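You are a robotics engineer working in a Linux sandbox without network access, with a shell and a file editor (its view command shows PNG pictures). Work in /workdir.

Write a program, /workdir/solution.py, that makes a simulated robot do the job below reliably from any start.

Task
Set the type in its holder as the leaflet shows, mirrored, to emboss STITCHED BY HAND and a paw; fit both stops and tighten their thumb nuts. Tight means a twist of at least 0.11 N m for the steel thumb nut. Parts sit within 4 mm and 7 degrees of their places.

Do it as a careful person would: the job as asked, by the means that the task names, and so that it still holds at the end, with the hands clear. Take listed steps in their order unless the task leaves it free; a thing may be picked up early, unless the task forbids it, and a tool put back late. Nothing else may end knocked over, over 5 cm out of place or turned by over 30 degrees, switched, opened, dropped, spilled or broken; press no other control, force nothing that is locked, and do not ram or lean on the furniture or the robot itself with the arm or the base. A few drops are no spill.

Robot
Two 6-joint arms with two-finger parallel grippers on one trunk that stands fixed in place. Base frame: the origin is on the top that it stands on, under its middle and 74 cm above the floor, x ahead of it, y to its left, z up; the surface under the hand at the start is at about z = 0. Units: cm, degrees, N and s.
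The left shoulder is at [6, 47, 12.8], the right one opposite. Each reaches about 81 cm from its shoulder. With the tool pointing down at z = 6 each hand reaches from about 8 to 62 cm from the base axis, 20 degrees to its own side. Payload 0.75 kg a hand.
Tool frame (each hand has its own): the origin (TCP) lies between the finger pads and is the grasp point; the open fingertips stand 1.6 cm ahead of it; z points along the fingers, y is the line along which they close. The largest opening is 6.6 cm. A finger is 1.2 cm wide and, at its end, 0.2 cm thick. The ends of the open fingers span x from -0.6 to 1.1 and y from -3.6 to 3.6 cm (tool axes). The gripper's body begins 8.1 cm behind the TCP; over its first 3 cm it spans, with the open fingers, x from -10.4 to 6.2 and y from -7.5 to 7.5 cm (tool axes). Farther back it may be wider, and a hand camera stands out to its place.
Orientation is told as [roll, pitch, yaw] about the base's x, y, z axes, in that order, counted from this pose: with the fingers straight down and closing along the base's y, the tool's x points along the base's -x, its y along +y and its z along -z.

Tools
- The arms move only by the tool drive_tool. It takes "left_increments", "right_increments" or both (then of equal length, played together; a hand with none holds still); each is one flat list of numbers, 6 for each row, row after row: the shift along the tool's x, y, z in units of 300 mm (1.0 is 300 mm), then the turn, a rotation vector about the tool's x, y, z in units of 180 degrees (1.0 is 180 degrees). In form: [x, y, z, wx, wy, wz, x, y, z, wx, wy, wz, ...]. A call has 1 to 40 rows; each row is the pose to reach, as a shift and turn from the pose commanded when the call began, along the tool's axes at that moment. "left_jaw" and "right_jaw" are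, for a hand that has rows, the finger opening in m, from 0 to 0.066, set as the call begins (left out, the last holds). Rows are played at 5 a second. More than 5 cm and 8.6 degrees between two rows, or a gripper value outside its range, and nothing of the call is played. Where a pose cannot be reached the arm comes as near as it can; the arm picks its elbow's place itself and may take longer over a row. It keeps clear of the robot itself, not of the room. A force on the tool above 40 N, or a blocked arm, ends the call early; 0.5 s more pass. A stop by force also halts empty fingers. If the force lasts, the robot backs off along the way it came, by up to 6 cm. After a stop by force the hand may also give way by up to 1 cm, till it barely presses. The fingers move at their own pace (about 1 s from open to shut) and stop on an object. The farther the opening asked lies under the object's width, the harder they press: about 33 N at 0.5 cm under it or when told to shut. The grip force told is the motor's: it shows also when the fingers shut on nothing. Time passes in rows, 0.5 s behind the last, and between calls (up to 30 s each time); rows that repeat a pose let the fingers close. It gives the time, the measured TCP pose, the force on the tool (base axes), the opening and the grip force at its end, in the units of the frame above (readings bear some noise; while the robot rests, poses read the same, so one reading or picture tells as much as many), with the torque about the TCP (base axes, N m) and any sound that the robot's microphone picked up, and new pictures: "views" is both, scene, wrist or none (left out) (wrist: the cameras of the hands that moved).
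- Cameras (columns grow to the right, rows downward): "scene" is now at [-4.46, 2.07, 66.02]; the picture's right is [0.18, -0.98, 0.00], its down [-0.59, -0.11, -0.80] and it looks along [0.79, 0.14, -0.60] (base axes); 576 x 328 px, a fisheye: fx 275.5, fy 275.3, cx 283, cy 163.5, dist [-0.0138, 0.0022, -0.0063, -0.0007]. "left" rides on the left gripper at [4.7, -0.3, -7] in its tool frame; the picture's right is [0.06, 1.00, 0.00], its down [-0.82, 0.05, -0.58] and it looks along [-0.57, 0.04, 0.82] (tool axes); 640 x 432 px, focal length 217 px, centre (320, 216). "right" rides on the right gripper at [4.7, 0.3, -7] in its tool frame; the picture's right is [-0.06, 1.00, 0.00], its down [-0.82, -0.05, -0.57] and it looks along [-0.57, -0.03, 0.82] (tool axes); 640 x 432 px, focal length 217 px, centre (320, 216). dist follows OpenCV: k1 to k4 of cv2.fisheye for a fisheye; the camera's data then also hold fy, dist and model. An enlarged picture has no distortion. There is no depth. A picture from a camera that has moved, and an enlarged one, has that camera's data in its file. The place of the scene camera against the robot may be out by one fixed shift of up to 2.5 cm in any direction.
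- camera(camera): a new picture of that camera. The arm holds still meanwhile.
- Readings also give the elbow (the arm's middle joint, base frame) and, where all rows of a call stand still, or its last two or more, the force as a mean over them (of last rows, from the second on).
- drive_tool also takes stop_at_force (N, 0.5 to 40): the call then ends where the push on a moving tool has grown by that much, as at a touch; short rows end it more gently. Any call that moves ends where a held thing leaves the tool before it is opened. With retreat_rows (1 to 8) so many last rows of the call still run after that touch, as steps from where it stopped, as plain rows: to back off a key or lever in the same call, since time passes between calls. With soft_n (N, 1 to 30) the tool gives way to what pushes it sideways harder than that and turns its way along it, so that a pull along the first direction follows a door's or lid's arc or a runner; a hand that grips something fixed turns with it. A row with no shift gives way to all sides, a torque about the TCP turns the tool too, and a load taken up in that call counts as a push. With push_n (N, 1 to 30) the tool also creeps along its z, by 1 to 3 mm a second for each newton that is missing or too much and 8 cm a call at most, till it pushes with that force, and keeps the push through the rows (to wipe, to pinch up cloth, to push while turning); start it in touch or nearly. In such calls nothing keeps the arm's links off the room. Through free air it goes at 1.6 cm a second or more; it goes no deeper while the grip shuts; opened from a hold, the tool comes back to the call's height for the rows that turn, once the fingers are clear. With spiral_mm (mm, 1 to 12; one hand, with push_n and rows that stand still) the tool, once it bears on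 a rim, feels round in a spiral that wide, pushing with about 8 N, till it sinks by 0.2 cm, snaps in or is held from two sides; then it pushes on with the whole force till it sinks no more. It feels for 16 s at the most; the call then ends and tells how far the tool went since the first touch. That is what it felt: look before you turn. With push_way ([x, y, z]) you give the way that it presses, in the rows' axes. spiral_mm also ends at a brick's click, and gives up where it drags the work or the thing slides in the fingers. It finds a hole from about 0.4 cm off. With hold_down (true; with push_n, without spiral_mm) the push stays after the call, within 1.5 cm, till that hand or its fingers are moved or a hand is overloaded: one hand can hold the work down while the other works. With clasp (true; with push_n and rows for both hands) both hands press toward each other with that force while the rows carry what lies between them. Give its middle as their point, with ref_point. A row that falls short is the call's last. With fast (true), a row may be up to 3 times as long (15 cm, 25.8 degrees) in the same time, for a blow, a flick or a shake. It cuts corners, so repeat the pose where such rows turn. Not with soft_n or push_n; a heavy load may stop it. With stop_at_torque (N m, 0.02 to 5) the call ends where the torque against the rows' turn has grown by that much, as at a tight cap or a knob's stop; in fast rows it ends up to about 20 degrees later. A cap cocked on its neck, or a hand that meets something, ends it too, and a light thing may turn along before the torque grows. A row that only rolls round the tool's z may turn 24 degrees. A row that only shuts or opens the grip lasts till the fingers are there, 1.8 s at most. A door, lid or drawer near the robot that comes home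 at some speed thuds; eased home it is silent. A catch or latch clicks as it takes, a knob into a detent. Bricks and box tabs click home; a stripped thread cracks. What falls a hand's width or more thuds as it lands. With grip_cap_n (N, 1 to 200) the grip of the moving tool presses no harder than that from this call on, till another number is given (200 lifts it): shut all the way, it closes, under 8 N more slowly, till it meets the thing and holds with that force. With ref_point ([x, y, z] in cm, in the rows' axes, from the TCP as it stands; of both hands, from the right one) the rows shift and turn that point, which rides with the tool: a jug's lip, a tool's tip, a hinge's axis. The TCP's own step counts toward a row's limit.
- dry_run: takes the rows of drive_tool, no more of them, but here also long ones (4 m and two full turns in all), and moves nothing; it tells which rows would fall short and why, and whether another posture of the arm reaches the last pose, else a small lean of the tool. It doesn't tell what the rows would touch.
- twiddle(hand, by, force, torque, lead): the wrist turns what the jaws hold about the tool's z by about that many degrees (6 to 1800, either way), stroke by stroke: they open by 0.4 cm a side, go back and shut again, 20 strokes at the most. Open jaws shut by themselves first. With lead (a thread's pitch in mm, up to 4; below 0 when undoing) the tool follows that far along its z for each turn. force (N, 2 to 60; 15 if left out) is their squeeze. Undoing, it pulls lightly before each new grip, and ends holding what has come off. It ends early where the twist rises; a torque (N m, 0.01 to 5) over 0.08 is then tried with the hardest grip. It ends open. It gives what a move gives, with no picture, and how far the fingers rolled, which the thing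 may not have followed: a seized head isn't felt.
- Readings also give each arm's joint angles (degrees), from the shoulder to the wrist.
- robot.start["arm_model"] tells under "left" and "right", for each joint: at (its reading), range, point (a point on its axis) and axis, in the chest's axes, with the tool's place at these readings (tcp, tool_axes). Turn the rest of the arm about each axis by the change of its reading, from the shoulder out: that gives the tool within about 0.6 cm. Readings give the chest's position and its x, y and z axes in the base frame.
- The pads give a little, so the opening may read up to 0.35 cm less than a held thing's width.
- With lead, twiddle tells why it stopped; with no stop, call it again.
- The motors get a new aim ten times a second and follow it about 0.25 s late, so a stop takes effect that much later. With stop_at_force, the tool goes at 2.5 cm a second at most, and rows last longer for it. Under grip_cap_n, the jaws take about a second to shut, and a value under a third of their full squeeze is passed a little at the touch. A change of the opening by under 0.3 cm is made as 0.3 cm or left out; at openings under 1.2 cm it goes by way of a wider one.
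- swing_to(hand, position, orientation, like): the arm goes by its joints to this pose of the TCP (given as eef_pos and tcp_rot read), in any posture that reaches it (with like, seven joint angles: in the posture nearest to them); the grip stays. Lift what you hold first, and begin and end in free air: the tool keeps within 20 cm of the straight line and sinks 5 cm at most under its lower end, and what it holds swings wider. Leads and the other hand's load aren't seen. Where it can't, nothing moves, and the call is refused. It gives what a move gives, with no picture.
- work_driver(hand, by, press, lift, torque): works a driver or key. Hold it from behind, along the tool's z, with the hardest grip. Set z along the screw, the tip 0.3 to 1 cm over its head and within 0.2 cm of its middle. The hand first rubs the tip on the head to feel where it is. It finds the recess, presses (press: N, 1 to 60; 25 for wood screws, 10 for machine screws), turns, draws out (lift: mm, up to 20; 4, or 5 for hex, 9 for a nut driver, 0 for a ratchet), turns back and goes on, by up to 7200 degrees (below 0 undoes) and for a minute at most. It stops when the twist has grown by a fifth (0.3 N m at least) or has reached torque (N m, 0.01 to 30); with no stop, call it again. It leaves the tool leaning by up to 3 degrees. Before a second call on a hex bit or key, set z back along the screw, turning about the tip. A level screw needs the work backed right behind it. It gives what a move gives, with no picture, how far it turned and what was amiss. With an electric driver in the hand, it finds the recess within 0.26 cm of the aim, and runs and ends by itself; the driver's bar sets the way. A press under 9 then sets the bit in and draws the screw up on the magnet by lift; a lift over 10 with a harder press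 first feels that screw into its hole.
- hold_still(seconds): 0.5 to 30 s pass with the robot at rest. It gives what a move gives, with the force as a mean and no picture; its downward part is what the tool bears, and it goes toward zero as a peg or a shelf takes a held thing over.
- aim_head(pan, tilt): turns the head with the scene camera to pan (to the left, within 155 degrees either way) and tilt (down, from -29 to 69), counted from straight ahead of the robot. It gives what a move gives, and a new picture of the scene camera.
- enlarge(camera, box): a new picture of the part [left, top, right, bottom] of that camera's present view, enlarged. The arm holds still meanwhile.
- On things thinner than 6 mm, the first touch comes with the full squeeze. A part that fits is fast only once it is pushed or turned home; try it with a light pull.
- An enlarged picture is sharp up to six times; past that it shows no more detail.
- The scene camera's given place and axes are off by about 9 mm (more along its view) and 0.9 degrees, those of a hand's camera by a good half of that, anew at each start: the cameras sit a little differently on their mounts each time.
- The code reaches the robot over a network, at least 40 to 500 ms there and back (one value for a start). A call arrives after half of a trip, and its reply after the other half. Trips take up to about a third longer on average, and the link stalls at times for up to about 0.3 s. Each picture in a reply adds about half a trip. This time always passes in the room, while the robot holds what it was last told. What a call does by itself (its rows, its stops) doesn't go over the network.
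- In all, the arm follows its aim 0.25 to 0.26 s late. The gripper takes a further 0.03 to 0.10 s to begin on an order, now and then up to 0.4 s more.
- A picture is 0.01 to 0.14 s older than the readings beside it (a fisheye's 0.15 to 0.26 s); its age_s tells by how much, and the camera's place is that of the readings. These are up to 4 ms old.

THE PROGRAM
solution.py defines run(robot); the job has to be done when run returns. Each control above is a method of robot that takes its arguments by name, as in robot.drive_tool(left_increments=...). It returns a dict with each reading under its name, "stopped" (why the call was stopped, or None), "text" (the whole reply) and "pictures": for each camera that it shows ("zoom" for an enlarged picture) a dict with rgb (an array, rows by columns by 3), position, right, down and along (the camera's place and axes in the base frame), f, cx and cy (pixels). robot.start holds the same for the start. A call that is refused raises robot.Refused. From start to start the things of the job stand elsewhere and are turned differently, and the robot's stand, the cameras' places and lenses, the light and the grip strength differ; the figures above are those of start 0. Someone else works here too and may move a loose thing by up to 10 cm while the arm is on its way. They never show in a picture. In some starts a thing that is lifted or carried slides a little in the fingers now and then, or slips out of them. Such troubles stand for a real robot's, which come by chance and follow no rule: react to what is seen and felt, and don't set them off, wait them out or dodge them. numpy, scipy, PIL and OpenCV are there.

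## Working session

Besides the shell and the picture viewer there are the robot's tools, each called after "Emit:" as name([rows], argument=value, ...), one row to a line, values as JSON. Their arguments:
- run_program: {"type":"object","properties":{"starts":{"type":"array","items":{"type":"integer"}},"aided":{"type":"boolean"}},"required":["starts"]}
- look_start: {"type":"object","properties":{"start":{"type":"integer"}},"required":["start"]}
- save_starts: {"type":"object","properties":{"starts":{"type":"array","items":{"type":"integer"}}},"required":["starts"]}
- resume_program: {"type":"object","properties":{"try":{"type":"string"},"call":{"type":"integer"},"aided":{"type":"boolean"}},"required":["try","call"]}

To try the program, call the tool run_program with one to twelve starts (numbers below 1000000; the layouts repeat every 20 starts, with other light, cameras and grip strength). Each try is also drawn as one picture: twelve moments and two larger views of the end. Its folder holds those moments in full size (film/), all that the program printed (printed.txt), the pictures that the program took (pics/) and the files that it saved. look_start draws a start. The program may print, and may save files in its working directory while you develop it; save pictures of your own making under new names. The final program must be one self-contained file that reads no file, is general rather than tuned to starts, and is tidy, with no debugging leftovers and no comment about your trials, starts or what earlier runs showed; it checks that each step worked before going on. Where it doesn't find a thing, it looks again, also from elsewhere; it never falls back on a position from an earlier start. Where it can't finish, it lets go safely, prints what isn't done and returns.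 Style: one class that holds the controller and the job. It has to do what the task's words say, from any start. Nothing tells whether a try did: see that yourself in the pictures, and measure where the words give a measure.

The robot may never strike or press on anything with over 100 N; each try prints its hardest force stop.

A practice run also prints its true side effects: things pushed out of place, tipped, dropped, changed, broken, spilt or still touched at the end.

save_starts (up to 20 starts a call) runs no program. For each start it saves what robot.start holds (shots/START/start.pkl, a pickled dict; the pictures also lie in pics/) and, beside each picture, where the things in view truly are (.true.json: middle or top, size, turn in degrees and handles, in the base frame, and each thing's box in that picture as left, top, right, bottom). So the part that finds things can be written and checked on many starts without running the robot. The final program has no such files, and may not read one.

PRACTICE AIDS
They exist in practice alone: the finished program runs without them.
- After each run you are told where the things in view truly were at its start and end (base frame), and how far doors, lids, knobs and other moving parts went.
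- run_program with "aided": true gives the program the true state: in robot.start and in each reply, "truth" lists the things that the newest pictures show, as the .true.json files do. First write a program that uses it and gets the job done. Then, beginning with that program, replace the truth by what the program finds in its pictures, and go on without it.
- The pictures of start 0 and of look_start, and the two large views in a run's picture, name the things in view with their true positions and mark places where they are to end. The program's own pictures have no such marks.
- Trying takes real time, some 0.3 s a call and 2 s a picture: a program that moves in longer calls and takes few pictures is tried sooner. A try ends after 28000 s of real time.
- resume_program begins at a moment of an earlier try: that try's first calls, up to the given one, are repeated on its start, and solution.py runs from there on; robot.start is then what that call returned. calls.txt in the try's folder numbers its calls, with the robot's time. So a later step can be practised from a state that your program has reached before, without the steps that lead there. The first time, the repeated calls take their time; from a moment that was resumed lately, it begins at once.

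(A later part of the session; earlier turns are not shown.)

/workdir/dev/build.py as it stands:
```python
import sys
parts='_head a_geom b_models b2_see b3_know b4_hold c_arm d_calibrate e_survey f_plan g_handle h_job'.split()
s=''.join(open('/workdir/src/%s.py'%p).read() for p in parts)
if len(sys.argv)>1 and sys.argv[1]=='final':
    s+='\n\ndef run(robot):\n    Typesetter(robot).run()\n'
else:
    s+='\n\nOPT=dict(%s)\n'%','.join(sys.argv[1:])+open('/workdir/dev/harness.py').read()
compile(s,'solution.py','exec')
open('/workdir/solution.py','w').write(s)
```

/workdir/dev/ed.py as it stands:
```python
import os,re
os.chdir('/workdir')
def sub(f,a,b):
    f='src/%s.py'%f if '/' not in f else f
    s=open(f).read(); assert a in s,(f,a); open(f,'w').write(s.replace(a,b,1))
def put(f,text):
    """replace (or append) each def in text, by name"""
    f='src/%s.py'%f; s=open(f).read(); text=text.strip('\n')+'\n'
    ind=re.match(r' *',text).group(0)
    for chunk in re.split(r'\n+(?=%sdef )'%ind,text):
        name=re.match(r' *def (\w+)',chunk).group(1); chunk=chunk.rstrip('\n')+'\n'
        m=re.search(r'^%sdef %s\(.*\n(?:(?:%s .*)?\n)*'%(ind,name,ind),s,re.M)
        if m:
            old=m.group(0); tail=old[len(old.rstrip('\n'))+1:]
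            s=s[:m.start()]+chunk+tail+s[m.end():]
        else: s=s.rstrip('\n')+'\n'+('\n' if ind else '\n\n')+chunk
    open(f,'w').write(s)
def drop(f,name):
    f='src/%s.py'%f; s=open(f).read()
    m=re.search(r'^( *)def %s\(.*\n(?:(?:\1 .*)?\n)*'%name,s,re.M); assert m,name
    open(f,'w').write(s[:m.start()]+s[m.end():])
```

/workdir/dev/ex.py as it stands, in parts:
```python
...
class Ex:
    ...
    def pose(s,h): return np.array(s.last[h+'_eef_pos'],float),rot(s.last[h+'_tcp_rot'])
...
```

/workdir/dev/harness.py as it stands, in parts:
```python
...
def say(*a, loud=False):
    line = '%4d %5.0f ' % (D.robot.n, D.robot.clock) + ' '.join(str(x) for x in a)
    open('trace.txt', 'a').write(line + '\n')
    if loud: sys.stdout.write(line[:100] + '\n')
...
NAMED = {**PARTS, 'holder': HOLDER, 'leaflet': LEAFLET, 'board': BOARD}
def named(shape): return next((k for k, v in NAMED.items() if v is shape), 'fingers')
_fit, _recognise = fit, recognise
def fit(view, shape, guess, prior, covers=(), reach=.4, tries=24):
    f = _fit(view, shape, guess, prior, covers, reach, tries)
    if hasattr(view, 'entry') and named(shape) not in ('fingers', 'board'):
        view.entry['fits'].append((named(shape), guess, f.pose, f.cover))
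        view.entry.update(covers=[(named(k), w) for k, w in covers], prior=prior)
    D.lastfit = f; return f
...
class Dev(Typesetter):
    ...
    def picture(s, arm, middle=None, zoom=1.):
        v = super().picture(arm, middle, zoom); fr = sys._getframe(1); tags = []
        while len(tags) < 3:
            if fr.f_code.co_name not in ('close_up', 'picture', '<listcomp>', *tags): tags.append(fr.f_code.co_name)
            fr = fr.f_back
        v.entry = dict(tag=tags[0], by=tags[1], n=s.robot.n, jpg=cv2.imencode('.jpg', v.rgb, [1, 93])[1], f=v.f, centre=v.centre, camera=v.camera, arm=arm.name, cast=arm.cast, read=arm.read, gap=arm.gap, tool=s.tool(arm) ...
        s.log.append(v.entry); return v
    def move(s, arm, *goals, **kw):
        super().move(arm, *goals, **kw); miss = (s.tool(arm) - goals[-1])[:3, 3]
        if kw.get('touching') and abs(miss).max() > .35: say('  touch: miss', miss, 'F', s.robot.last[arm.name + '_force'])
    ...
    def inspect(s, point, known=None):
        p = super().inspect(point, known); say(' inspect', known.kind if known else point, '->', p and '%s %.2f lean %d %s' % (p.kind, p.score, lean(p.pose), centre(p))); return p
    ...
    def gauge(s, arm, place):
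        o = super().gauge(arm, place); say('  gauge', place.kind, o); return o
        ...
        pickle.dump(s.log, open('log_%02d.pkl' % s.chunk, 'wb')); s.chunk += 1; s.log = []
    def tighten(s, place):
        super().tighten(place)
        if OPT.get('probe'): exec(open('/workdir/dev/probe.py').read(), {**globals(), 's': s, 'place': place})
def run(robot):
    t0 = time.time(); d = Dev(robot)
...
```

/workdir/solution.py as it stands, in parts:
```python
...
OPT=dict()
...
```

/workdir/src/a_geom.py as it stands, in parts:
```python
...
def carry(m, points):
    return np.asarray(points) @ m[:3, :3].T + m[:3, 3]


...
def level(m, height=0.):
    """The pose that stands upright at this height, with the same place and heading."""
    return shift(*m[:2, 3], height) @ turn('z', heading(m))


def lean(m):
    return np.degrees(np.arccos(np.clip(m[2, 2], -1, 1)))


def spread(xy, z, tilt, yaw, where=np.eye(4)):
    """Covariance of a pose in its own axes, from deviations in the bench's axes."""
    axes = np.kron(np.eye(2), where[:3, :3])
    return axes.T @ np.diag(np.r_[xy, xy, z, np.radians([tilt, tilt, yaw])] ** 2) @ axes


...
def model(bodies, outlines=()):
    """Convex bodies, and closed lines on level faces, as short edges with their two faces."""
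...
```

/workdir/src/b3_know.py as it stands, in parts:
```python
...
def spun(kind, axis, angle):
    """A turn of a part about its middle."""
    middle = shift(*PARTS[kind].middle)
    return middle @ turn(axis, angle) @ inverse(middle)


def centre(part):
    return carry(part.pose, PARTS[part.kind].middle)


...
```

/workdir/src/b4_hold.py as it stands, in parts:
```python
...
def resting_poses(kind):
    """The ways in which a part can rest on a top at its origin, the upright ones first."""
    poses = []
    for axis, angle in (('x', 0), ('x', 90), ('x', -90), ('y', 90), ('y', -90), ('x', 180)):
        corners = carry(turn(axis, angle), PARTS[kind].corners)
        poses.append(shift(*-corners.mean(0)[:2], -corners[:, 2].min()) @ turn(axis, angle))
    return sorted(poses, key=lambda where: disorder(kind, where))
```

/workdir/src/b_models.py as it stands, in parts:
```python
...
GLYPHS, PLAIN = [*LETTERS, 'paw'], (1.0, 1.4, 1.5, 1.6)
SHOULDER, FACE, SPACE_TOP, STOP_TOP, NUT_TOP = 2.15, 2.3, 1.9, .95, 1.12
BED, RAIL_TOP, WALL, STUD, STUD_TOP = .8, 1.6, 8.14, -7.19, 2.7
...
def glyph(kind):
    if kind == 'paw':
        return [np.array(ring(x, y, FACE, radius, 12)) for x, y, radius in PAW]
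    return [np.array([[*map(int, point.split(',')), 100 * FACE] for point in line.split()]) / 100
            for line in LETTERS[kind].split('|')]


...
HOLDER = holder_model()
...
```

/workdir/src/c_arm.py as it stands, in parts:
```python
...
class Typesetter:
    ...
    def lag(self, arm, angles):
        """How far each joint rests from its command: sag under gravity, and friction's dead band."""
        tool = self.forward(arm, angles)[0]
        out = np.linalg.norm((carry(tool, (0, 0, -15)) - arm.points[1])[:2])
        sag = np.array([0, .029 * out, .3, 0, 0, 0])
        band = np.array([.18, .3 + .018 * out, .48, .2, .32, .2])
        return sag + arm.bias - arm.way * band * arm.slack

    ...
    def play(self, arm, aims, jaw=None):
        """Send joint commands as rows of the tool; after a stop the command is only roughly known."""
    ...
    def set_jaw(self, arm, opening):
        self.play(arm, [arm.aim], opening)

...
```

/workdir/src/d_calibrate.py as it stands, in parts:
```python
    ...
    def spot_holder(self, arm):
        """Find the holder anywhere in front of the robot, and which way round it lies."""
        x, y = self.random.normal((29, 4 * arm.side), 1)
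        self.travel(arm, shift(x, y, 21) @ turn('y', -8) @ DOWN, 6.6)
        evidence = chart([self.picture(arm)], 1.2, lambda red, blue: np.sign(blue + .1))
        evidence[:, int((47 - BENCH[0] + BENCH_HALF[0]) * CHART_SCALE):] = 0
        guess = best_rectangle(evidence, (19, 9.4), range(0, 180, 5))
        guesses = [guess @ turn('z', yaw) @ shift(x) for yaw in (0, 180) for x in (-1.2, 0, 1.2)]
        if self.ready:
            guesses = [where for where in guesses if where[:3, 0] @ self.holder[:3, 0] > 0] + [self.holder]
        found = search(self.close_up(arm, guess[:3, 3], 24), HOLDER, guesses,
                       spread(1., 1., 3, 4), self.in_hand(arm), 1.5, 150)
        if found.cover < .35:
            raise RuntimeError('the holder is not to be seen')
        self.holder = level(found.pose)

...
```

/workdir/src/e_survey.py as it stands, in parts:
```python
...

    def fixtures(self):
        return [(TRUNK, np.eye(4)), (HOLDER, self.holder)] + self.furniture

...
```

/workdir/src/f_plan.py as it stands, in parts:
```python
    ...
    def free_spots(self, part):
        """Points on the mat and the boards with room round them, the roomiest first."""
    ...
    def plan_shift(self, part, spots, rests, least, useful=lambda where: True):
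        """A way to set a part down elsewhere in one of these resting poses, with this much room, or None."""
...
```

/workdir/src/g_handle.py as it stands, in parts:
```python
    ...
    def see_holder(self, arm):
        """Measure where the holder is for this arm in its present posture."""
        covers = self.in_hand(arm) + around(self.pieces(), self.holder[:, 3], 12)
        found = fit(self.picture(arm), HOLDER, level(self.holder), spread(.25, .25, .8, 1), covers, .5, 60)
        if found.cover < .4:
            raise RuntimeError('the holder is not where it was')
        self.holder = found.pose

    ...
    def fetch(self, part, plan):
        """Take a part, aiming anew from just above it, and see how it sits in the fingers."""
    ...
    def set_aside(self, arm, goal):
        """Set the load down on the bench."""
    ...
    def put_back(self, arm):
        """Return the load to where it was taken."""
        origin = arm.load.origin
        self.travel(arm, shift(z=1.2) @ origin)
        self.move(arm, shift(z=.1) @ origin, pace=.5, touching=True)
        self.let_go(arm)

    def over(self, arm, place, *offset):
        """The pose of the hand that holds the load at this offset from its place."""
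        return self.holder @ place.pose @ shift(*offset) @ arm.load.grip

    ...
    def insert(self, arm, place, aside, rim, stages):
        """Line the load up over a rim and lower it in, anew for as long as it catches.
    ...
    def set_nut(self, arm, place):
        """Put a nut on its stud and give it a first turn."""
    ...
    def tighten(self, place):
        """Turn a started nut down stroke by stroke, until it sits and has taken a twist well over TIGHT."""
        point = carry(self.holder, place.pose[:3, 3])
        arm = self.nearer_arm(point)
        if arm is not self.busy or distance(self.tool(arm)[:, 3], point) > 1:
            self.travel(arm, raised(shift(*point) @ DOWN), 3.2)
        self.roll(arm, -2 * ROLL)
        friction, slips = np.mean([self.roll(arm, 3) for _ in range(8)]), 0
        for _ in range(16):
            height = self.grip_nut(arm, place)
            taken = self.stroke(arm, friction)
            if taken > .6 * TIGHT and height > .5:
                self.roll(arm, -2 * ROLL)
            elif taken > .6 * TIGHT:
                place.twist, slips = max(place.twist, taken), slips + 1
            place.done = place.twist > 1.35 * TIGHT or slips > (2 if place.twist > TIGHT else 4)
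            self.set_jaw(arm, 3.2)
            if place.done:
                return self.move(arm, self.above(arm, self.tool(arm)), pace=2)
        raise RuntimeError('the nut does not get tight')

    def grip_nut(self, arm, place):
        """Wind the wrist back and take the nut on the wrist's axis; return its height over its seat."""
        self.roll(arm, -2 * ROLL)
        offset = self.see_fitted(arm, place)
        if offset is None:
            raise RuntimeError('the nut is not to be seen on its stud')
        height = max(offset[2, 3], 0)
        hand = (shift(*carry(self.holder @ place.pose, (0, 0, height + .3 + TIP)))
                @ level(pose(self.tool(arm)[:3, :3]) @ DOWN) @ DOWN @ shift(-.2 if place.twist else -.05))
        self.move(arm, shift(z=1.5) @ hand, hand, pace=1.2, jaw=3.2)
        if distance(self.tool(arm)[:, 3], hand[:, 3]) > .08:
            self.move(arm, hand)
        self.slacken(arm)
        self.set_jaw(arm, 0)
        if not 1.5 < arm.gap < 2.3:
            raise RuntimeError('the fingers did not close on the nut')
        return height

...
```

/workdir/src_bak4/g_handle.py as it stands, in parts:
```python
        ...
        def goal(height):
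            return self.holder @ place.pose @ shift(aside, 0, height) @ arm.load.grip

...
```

```bash
cd /workdir/dev; cat > e1.py <<'E'
from ed import *
put('c_arm','''
    def slacken(self, arm, sinking=0.):
        """Command the middle of each joint's dead band, or for a sinking hand the edge of the shoulder's."""
        arm.way = np.array([0, sinking, 0, 0, 0, 0])
        self.play(arm, [arm.read - self.lag(arm, arm.read + arm.zero)])
''')
sub('g_handle','''        self.slacken(arm)
        self.set_jaw(arm, 0)''','''        self.slacken(arm, .9)
        self.set_jaw(arm, 0)''')
sub('g_handle','height > .5:','height > .42:')
sub('e_survey','''    def fixtures(self):''','''    def lettered(self):
        """The holder's model with the outlines of the letters that are set in it."""
        return model(HOLDER.bodies, [(carry(place.pose, line), 1) for place in self.places
                                     if place.done and place.kind in GLYPHS for line in glyph(place.kind)])

    def fixtures(self):''')
sub('g_handle','''        found = fit(self.picture(arm), HOLDER, level(self.holder), spread(.25, .25, .8, 1), covers, .5, 60)
''','''        found = fit(self.picture(arm), self.lettered(), level(self.holder), spread(.25, .25, .8, 1),
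                    covers, .5, 60)
''')
sub('d_calibrate','24), HOLDER, guesses,','24), self.lettered(), guesses,')
sub('dev/harness.py',"'fingers')\n_fit","'holder' if len(shape.hulls) == 7 else 'fingers')\n_fit")
sub('dev/harness.py','''    def tighten(s, place):
        super().tighten(place)
        if OPT.get('probe'): exec(open('/workdir/dev/probe.py').read(), {**globals(), 's': s, 'place': place})
''','''    def lettered(s):
        return HOLDER if OPT.get('only') else super().lettered()
    def run(s):
        if OPT.get('probe'): exec(open('/workdir/dev/probe.py').read(), {**globals(), 's': s})
        else: super().run()
''')
E
python e1.py; cat > probe.py <<'E'
place = s.places[-1]
def take():
    part = next(p for p in s.parts if p.kind == 'nut'); part = s.inspect(centre(part), part); plan = s.plan(part, place); s.fetch(part, plan); return plan.arm
def trial(arm, n):
    for k in range(n):
        s.insert(arm, place, 0, STUD_TOP - BED - STOP_TOP, [(.3, .9)]); say('TRIAL', s.gauge(arm, place), s.robot.last[arm.name + '_force'], loud=True)
        s.move(arm, s.over(arm, place, 0, 0, 2.5), pace=.5, touching=True); say('lifted', s.gauge(arm, place), loud=True)
arm = take(); trial(arm, 3)
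s.put_back(arm)
part = s.inspect(np.array([19.9, -6.1, .6]))
for step in range(2):
    rests = resting_poses('nut'); spots = s.free_spots(part)
    rests = [r for r in rests if round(lean(r) / 90) == (1 if step == 0 else 2)]
    plan = s.plan_shift(part, spots, rests, .3); say('flip', plan.goal[:3, 3], lean(plan.goal), loud=True)
    s.fetch(part, plan); s.set_aside(plan.arm, plan.goal); known = s.parts[-1]; axis = known.pose[:3, 2]
    part = s.inspect(centre(known), known)
    if step == 0 and part.pose[:3, 2] @ axis < 0: part.pose = part.pose @ spun('nut', 'x', 180)
if lean(part.pose) > 90: part.pose = part.pose @ spun('nut', 'x', 180)
for _ in range(3):
    plan = s.plan(part, place); s.fetch(part, plan)
    if plan.goal is None: break
    s.set_aside(plan.arm, plan.goal); part = s.inspect(centre(s.parts[-1]), s.parts[-1])
trial(plan.arm, 2)
s.set_nut(plan.arm, place); s.tighten(place)
E
cd ..; python dev/build.py "resume=('019_start41',1628)" probe=True
```

```text
(no output)
```

Emit:
resume_program(try="019_start41", call=1628, aided=true)

```text
start 41: the program ran to its end; ended at 2332 s after 351 calls; force stops 0; side effects: none; picture: runs/020_start41/film.png
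truly, at the start (base frame, cm): type holder middle [34.5, 7.9, 1.4], turned -177.0 degrees; letter s block middle [42.8, -25.6, 2.0], turned -51.0 degrees; letter t block middle [30.2, 35.2, 2.0], turned -87.0 degrees; letter i block middle [42.9, -17.3, 2.0], turned 84.0 degrees; letter t block middle [31.5, 44.0, 0.8], turned -17.0 degrees; letter c block middle [36.2, 36.7, 2.0], turned -153.0 degrees; letter h block middle [47.3, -38.5, 0.8], turned 7.0 degrees; letter e block middle [27.7, 29.8, 2.0], turned 107.0 degrees; letter d block middle [29.2, -36.9, 2.0], turned -6.0 degrees; letter b block middle [31.4, -9.5, 0.7], turned -166.0 degrees; letter y block middle [34.2, 18.0, 2.0], turned 146.0 degrees; space block middle [47.5, 35.5, 0.4], turned -130.0 degrees; letter h block middle [32.6, -31.7, 2.0], turned 62.0 degrees; letter a block middle [30.1, -19.4, 2.0], turned -165.0 degrees; letter n block middle [27.1, 17.7, 2.0], turned 124.0 degrees; letter d block middle [26.0, -15.2, 2.0], turned -16.0 degrees
truly, at the end (base frame, cm): type holder middle [34.2, 8.7, 1.4], turned -173.0 degrees; letter s block middle [27.1, 5.6, 2.0], turned -173.0 degrees; letter i block middle [29.8, 6.0, 2.0], turned -173.0 degrees; letter t block middle [31.1, 6.1, 2.0], turned -173.0 degrees; letter c block middle [32.6, 6.3, 2.0], turned -173.0 degrees; letter h block middle [30.3, 10.5, 2.0], turned -173.0 degrees; letter e block middle [35.7, 6.7, 2.0], turned -173.0 degrees; letter b block middle [26.5, 9.9, 2.0], turned -173.0 degrees; letter h block middle [34.2, 6.5, 2.0], turned -173.0 degrees; letter d block middle [37.2, 6.9, 2.0], turned -173.0 degrees; blue line stop middle [40.5, 7.4, 1.3], turned -173.0 degrees; blue line stop middle [39.9,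 11.7, 1.3], turned -173.0 degrees; steel thumb nut middle [41.6, 7.5, 2.3], turned -78.0 degrees; steel thumb nut middle [41.1, 11.8, 2.3], turned -93.0 degrees; leaflet middle [58.2, 3.0, 13.3], turned -90.0 degrees; first type board middle [32.3, 29.5, 0.4], turned -89.0 degrees
1658  1963 TRIAL [ 0.03 -0.05  0.26] [2.9, -1.9, 4.3]
1661  1966 lifted [-0.1  -0.01  2.51]
1681  1978 TRIAL [0.03 0.02 0.35] [2.2, -1.8, 4.3]
1684  1982 lifted [0.13 0.2  2.7 ]
1701  1992 TRIAL [-0.1  -0.    0.68] [0.3, -0.9, 10.4]
1704  1995 lifted [0.01 0.04 2.54]
1712  2014 flip [20.48 -5.72  1.01] 90.0
1732  2050 flip [20.   -6.    1.12] 180.0
1780  2120 TRIAL [ 0.03 -0.04  0.52] [2.0, -3.4, 8.6]
1783  2124 lifted [-0.18  0.23  2.73]
1803  2135 TRIAL [ 0.04 -0.04  0.5 ] [2.6, -4.3, 11.1]
1806  2138 lifted [-0.23  0.2   2.7 ]
1979  2332 real 412 cpu 14 done 20 twist 0.16 0.20
```

```bash
cd /workdir; grep "stroke\|fitted nut" runs/020_start41/trace.txt | cut -c1-110; awk '$1>630 && $1<1230' runs/019_start49/trace.txt | grep -v "fitted\|gauge\|touch\|None$" | cut -c1-125 | awk '{if($0 ~ /advance/){c++; if(c>1) next} else c=0; print}' | head -100
```

```text
1841  2183  fitted nut [-0.02  0.04  0.49  0.   -0.05 -0.18] c0.86
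1860  2203   stroke 0.021 fr 0.035 grip 29 gap 1.87 [41.65 11.94  4.19] [-0.09  0.05 -0.13] 5 6 4 4 3 0 5 1 -3
1864  2208  fitted nut [ 0.02  0.04  0.34  0.06 -0.16  0.  ] c0.78
1884  2229   stroke 0.008 fr 0.035 grip 29 gap 1.87 [41.77 11.79  4.29] [ 0.06  0.06 -0.1 ] 0 1 5 1 3 2 4 5 3 
1888  2234  fitted nut [ 0.02  0.05  0.22  0.15 -0.14 -0.04] c0.78
1907  2254   stroke 0.003 fr 0.035 grip 29 gap 1.84 [41.63 11.99  4.06] [-0.02 -0.04 -0.09] 3 -3 3 -2 0 5 -3 2
1911  2259  fitted nut [ 0.02  0.04  0.15  0.02 -0.15 -0.11] c0.79
1931  2280   stroke 0.006 fr 0.035 grip 29 gap 1.87 [41.69 11.93  4.06] [ 0.03 -0.02 -0.09] -3 3 3 2 3 -4 1 0 
1935  2285  fitted nut [ 0.03  0.04  0.06  0.07 -0.05  0.09] c0.80
1955  2306   stroke 0.001 fr 0.035 grip 29 gap 1.87 [41.65 11.96  3.74] [-0.02  0.02 -0.09] 4 2 2 -3 -1 2 0 0 
1959  2310  fitted nut [ 0.03  0.04 -0.05 -0.01 -0.06  0.04] c0.78
1977  2329   stroke 0.195 fr 0.035 grip 29 gap 1.87 [41.68 11.95  3.82] [ 0.03  0.02 -0.1 ] 0 -2 0 -1 -1 -3 -2
 633   680   holder [-0.04 -0.03  0.12  0.25  1.27 -0.06] c0.71 z 0.08 lean 1.8
 637   682 == advance H
 640   688   examine [ 46.41 -32.5    1.87] H 1.23 lean 0 rests 1 [ 46.52 -32.4    1.84]
 641   688  inspect H -> H 1.23 lean 0 [ 46.52 -32.4    1.84]
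 641   688  plan right tilt 0 room 0.36 open 3.2 goal None cpu 0.2
 648   704 STOP drive_tool stopped in row 3 (right hand): the held thing left the tool; the commanded pose is now the
 648   704 Setback: stopped in row 3 (right hand): the held thing left the tool; the commanded pose is now the measured one
 654   713   spot [35.83  1.62] -149 [ 0.    0.02  0.02 -0.52 -0.6   0.23]
 657   716   examine [ 45.95 -34.9    1.4 ] 1.6 0.93 lean 91 rests 1 [ 46.01 -34.8    1.9 ]
 657   716  look_round [ 46.26 -32.35   5.97] leads 6
 685   736 review wrong []
 685   736 == advance H
 687   740   examine [ 48.96 -38.87   1.04] 1.6 0.93 lean 78 rests 0 [ 49.21 -38.87   1.16]
 694   761  inspect 1.6 -> 1.6 0.93 lean 168 [ 49.21 -38.87   1.16]
 694   761  plan right tilt 30 room 0.36 open 2.8 goal [ 37.23 -26.     1.8 ] lean 90 cpu 0.2
 696   765 Setback: the 1.6 is not where it was
 702   772   spot [35.77  1.53] -149 [ 0.07 -0.06  0.03 -0.13  0.04 -0.32]
 704   777  look_round [ 49.3  -39.06   3.86] leads 6
 732   796 review wrong []
 732   796 == advance H
 734   799   examine [ 35.62 -14.8    1.18] 1.6 0.97 lean 88 rests 1 [ 35.72 -14.61   1.12]
 737   803  inspect 1.6 -> D 1.13 lean 89 [ 35.63 -14.53   1.05]
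 737   803  plan right tilt 43 room 0.21 open 2.4 goal [ 40. -14.   0.] lean 0 cpu 0.7
 751   822 == advance H
 753   826   examine [ 46.01 -34.8    1.9 ] 1.6 0.93 lean 90 rests 1 [ 45.93 -34.76   1.82]
 756   829  inspect 1.6 -> H 1.12 lean 90 [ 45.93 -34.7    1.76]
 756   829  plan right tilt 43 room 0.36 open 2.8 goal [ 40.  -30.    0.8] lean 0 cpu 0.2
 764   843 STOP drive_tool stopped in row 6 (right hand): the held thing left the tool; the commanded pose is now the
 764   843 Setback: stopped in row 6 (right hand): the held thing left the tool; the commanded pose is now the measured one
 770   852   spot [35.74  1.56] -149 [-0.02 -0.09  0.02 -0.1  -0.02  0.06]
 773   856   examine [ 40.98 -33.84   1.4 ] 1.6 1.05 lean 89 rests 1 [ 40.91 -33.79   1.95]
 774   856   examine [ 48.96 -38.84   1.4 ] 1.6 1.13 lean 89 rests 1 [ 48.96 -38.81   1.09]
 774   856  look_round [ 41.88 -34.21   6.41] leads 6
 802   876 review wrong []
 802   876 == advance H
 804   880   examine [ 48.96 -38.81   1.09] 1.6 0.96 lean 78 rests 0 [ 49.21 -38.83   1.14]
 811   902  inspect 1.6 -> 1.6 0.96 lean 168 [ 49.21 -38.83   1.14]
 811   902  plan right tilt 30 room 0.36 open 2.8 goal [ 35.23 -24.     1.8 ] lean 90 cpu 0.2
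 813   905 Setback: the 1.6 is not where it was
 819   913   spot [35.71  1.54] -149 [ 0.   -0.06  0.02 -0.2   0.19 -0.23]
 821   917  look_round [ 49.44 -38.99   3.82] leads 6
 849   937 review wrong []
 849   937 == advance H
 851   940   examine [ 40.91 -33.79   1.95] 1.6 1.02 lean 91 rests 1 [ 40.97 -33.76   1.87]
 854   943  inspect 1.6 -> H 1.17 lean 90 [ 40.88 -33.7    1.85]
 854   943  plan right tilt 43 room 0.36 open 2.8 goal [ 40.  -30.    0.8] lean 0 cpu 0.2
 868   969 == advance H
 870   972   examine [ 39.9  -29.96   1.94] H 1.26 lean 0 rests 1 [ 40.1  -30.08   1.88]
 871   972  inspect H -> H 1.26 lean 0 [ 40.1  -30.08   1.88]
 871   972  plan right tilt 0 room 0.36 open 3.2 goal None cpu 0.2
 904  1000 == advance A
 926  1022   examine [15.9   6.99  1.4 ] I 0.92 lean 0 rests 1 [16.49  6.58  0.97]
 934  1026   examine [40.42 37.55  1.4 ] stop 0.91 lean 32 rests 0 [40.95 37.36  1.12]
 935  1026   examine [34.82 34.15  1.4 ] nut 1.01 lean 0 rests 1 [34.58 34.27  1.34]
 972  1037   examine [37.03 23.12  1.4 ] paw 1.15 lean 0 rests 1 [37.19 23.14  1.98]
 980  1045   examine [15.18  5.71  1.4 ] N 1.22 lean 0 rests 1 [16.01  6.05  1.41]
 991  1051   examine [ 33.08 -38.67   1.4 ] stop 1.04 lean 0 rests 1 [ 33.1  -39.32   1.57]
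 992  1051   examine [ 28.57 -31.48   1.4 ] nut 1.01 lean 0 rests 1 [ 28.38 -31.73   1.35]
 995  1054   examine [ 48.93 -39.01   1.4 ] 1.6 1.06 lean 89 rests 1 [ 48.91 -38.96   1.07]
 998  1056   examine [ 40.18 -14.78   1.4 ] D 1.21 lean 0 rests 1 [ 40.07 -14.09   1.25]
1005  1061 Setback: the A is not in sight
1011  1064   spot [35.72  1.57] -149 [ 0.05  0.    0.02 -0.29  0.02 -0.13]
1013  1067  look_round [29.16 -6.31 21.28] leads 19
1043  1076 review wrong []
1043  1076 == advance A
1045  1080   examine [ 48.91 -38.96   1.07] 1.6 0.98 lean 78 rests 0 [ 49.2  -38.87   1.12]
1052  1102  inspect 1.6 -> 1.6 0.98 lean 168 [ 49.2  -38.87   1.12]
1052  1102  plan right tilt 30 room 0.36 open 2.8 goal [ 39.23 -30.     1.8 ] lean 90 cpu 0.2
1054  1105 Setback: the 1.6 is not where it was
1060  1112   spot [35.89  1.6 ] -149 [-0.07  0.04  0.03 -0.26  0.21 -0.49]
1062  1116  look_round [ 49.26 -39.     3.94] leads 19
1092  1136 review wrong []
1092  1136 == advance A
1145  1184   examine [16.85  5.62  1.4 ] I 0.66 lean 0 rests 1 [16.69  6.56  1.05]
1152  1188   examine [40.36 37.55  1.4 ] stop 0.93 lean 32 rests 0 [40.97 37.35  1.13]
1155  1188   examine [34.82 34.15  1.4 ] nut 1.00 lean 0 rests 1 [34.57 34.27  1.34]
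1183  1196   examine [37.72 23.34  1.4 ] paw 1.12 lean 0 rests 1 [37.19 23.02  1.97]
1188  1200   examine [ 39.49 -13.78   1.4 ] D 1.19 lean 0 rests 1 [ 40.04 -13.73   1.2 ]
1192  1206   examine [16.3   5.75  1.4 ] N 1.24 lean 0 rests 1 [16.11  6.07  1.43]
1196  1208   examine [ 28.99 -31.62   1.4 ] nut 0.92 lean 0 rests 1 [ 28.56 -31.43   1.34]
1200  1211   examine [ 33.07 -38.61   1.4 ] stop 1.04 lean 0 rests 1 [ 33.15 -39.29   1.57]
1203  1213   examine [ 48.99 -38.91   1.4 ] 1.6 1.02 lean 89 rests 1 [ 48.98 -38.9    1.09]
1212  1220 Setback: the A is not in sight
1218  1224   spot [35.71  1.56] -149 [-0.04 -0.09  0.02 -0.26  0.23 -0.14]
1220  1225  look_round [28.5  -5.55 21.29] leads 15
```

```bash
cd /workdir && ls && wc -l src/*.py
```

```text
dev
pics
runs
shots
solution.py
src
src_bak4
src_bak5
start0
tmp
   15 src/_head.py
  254 src/a_geom.py
   75 src/b2_see.py
  175 src/b3_know.py
   63 src/b4_hold.py
  107 src/b_models.py
  247 src/c_arm.py
   85 src/d_calibrate.py
   94 src/e_survey.py
  106 src/f_plan.py
  336 src/g_handle.py
  159 src/h_job.py
 1716 total
```

```bash
cd /workdir && cat src/h_job.py
```

```text
    # ------------------------------------------------------------ the job

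    def prepare(self):
        """Calibrate both arms, and find the holder, the furniture and the parts."""
        self.sightings, self.parts, self.leads = [], [], []
        for arm in self.arms:
            arm.zero = np.zeros(6)
            self.swing(arm, self.posture(arm, shift(26, 38 * arm.side, 22) @ DOWN))
        for arm in self.arms:
            self.travel(arm, shift(*self.random.normal((12, 20 * arm.side), .5), 13) @ DOWN)
            self.calibrate_mount(arm)
            self.spot_holder(arm)
            self.map_furniture([self.picture(arm)])
            self.calibrate_joints(arm)
        self.map_furniture([self.picture(arm, (320, 0), 2.3) for arm in self.stations(STATIONS)])
        self.survey(STATIONS)
        self.ready = True

    def stations(self, points):
        """Take each arm in turn to these points on its side of the bench."""
        for arm in sorted(self.arms, key=lambda arm: arm is not self.busy):
            for x, y in points:
                hand = shift(x, y * arm.side, 23) @ DOWN
                if self.posture(arm, hand, .5) is not None:
                    self.travel(arm, hand, 6.6)
                    yield arm

    def survey(self, points):
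        for arm in self.stations(points):
            self.leads += self.scan(arm, self.picture(arm, (320, 0), 2.3))

    def seek(self, place):
        """Look for a missing part: near by at whatever was not made out, then over the whole bench."""
        self.leads = [point for point in self.leads
                      if all(distance(point, centre(part)) > 1.5 or part.score < .8 for part in self.parts)]
        if self.leads:
            self.inspect(self.leads.pop())
            return
        for part in self.parts:
            part.score = min(part.score, .7)
        self.survey(self.random.normal(FURTHER_STATIONS, 1))
        if not any(part.kind == place.kind for part in self.parts):
            self.leads += [centre(part) for part in self.parts if part.score < .8]
            raise RuntimeError('the %s is not in sight' % place.kind)

    def advance(self, place):
        """Do the next thing that brings the right part nearer to a place."""
        def effort(part):
            far = self.nearer_arm(centre(part)) is not self.nearer_arm(carry(self.holder, place.pose[:3, 3]))
            return lean(part.pose) / 90 + .2 * far - part.score

        if place.found is not None:
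            return self.tighten(place)
        strays = [part for part in self.parts if depth(HOLDER, self.holder, [(*centre(part)[:2], .4)]) < 0]
        strays.sort(key=lambda part: centre(part) @ self.holder[:3, 0])
        fitting = [part for part in self.parts if part.kind == place.kind]
        unread = [part for part in self.parts if part.kind in PLAIN and place.kind in WIDTHS]
        queue = strays + sorted(fitting or unread, key=effort)
        if not queue:
            return self.seek(place)
        part = self.inspect(centre(queue[0]), queue[0])
        if part is None:
            return self.look_round(centre(queue[0]))
        if not strays and part.kind != place.kind and lean(part.pose) < 45:
            return None
        plan = self.plan(part, place if len(strays) < 2 else None)
        self.fetch(part, plan)
        if plan.goal is not None:
            return self.set_aside(plan.arm, plan.goal)
        return {'stop': self.set_stop, 'nut': self.set_nut}.get(place.kind, self.set_type)(plan.arm, place)

    def review(self):
        """Look at the filled places again; return those that are not right even at a second look."""
        wrong = []
        for place in [place for place in self.places if place.found is not None]:
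            point, kept = carry(self.holder @ place.pose, PARTS[place.kind].middle), place.found
            for again in range(3):
                if again or distance(self.camera(self.busy)[:, 3], point) > 6:
                    self.visit(point, 15)
                if self.seated(self.busy, place, .4) or not place.done and place.found is not kept:
                    place.found = place.pose if place.done else place.found
                    break
            else:
                wrong.append(place)
        return wrong

    def free_hand(self):
        """Get the working arm clear, and rid of its load; return the points where a part may now lie."""
        arm = self.busy
        points = [carry(self.tool(arm), (0, 0, TIP))]
        if not self.holds(arm):
            arm.load = None
            self.set_jaw(arm, np.clip(arm.gap + 1, 3.2, 6.6))
        self.regain(arm)
        if self.holds(arm):
            points = [carry(arm.load.origin, (0, 0, TIP))]
            self.put_back(arm)
        arm.load = None
        return points

    def recover(self):
        """After a setback, look again at the holder, at what is in it and at the scene of the trouble."""
        points = self.free_hand()
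        self.spot_holder(self.busy)
        for point in points:
            self.look_round(point)
        self.mend()

    def mend(self):
        """Reopen the places that are not right, as far as no nut holds their row shut."""
        for place in self.review():
            nut = next(other for other in self.places[-2:] if other.pose[1, 3] == place.pose[1, 3])
            if place is nut and not nut.done:
                nut.found = None
            elif nut.found is None and place.found is not None:
                self.reopen(place)

    def work(self):
        """Take the next step of the job."""
        place = next(place for place in self.places if not place.done)
        if place.kind == 'stop' and not self.proofread:
            self.mend()
            self.proofread = True
        elif self.draws < 5 and not self.workable(self.holder, .9):
            self.draw_holder()
        else:
            self.advance(place)

    def finish(self):
        """Let go of everything, look over the work once more and take the hands away."""
        self.free_hand()
        for place in self.review():
            place.done = False
        self.park(self.busy)

    def persist(self, step, times=3):
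        """Try a step until it goes without a setback; tell whether it did."""
        for _ in range(times):
            try:
                step()
                return True
            except (RuntimeError, ValueError, IndexError, cv2.error, self.robot.Refused) as setback:
                print('Setback:', setback)
                self.setbacks += 1
        return False

    def run(self):
        """Fill the places in their order, starting over from what is seen after each setback."""
        if self.persist(self.prepare):
            for _ in range(200):
                if all(place.done for place in self.places) or self.setbacks > 24:
                    break
                if not self.persist(self.work, 1):
                    self.persist(self.recover)
            self.persist(self.finish)
        undone = [place.kind for place in self.places
                  if not place.done or place.kind == 'nut' and place.twist < TIGHT]
        print('Not done: ' + ', '.join(undone) if undone else 'The type is set and both nuts are tight.')
```

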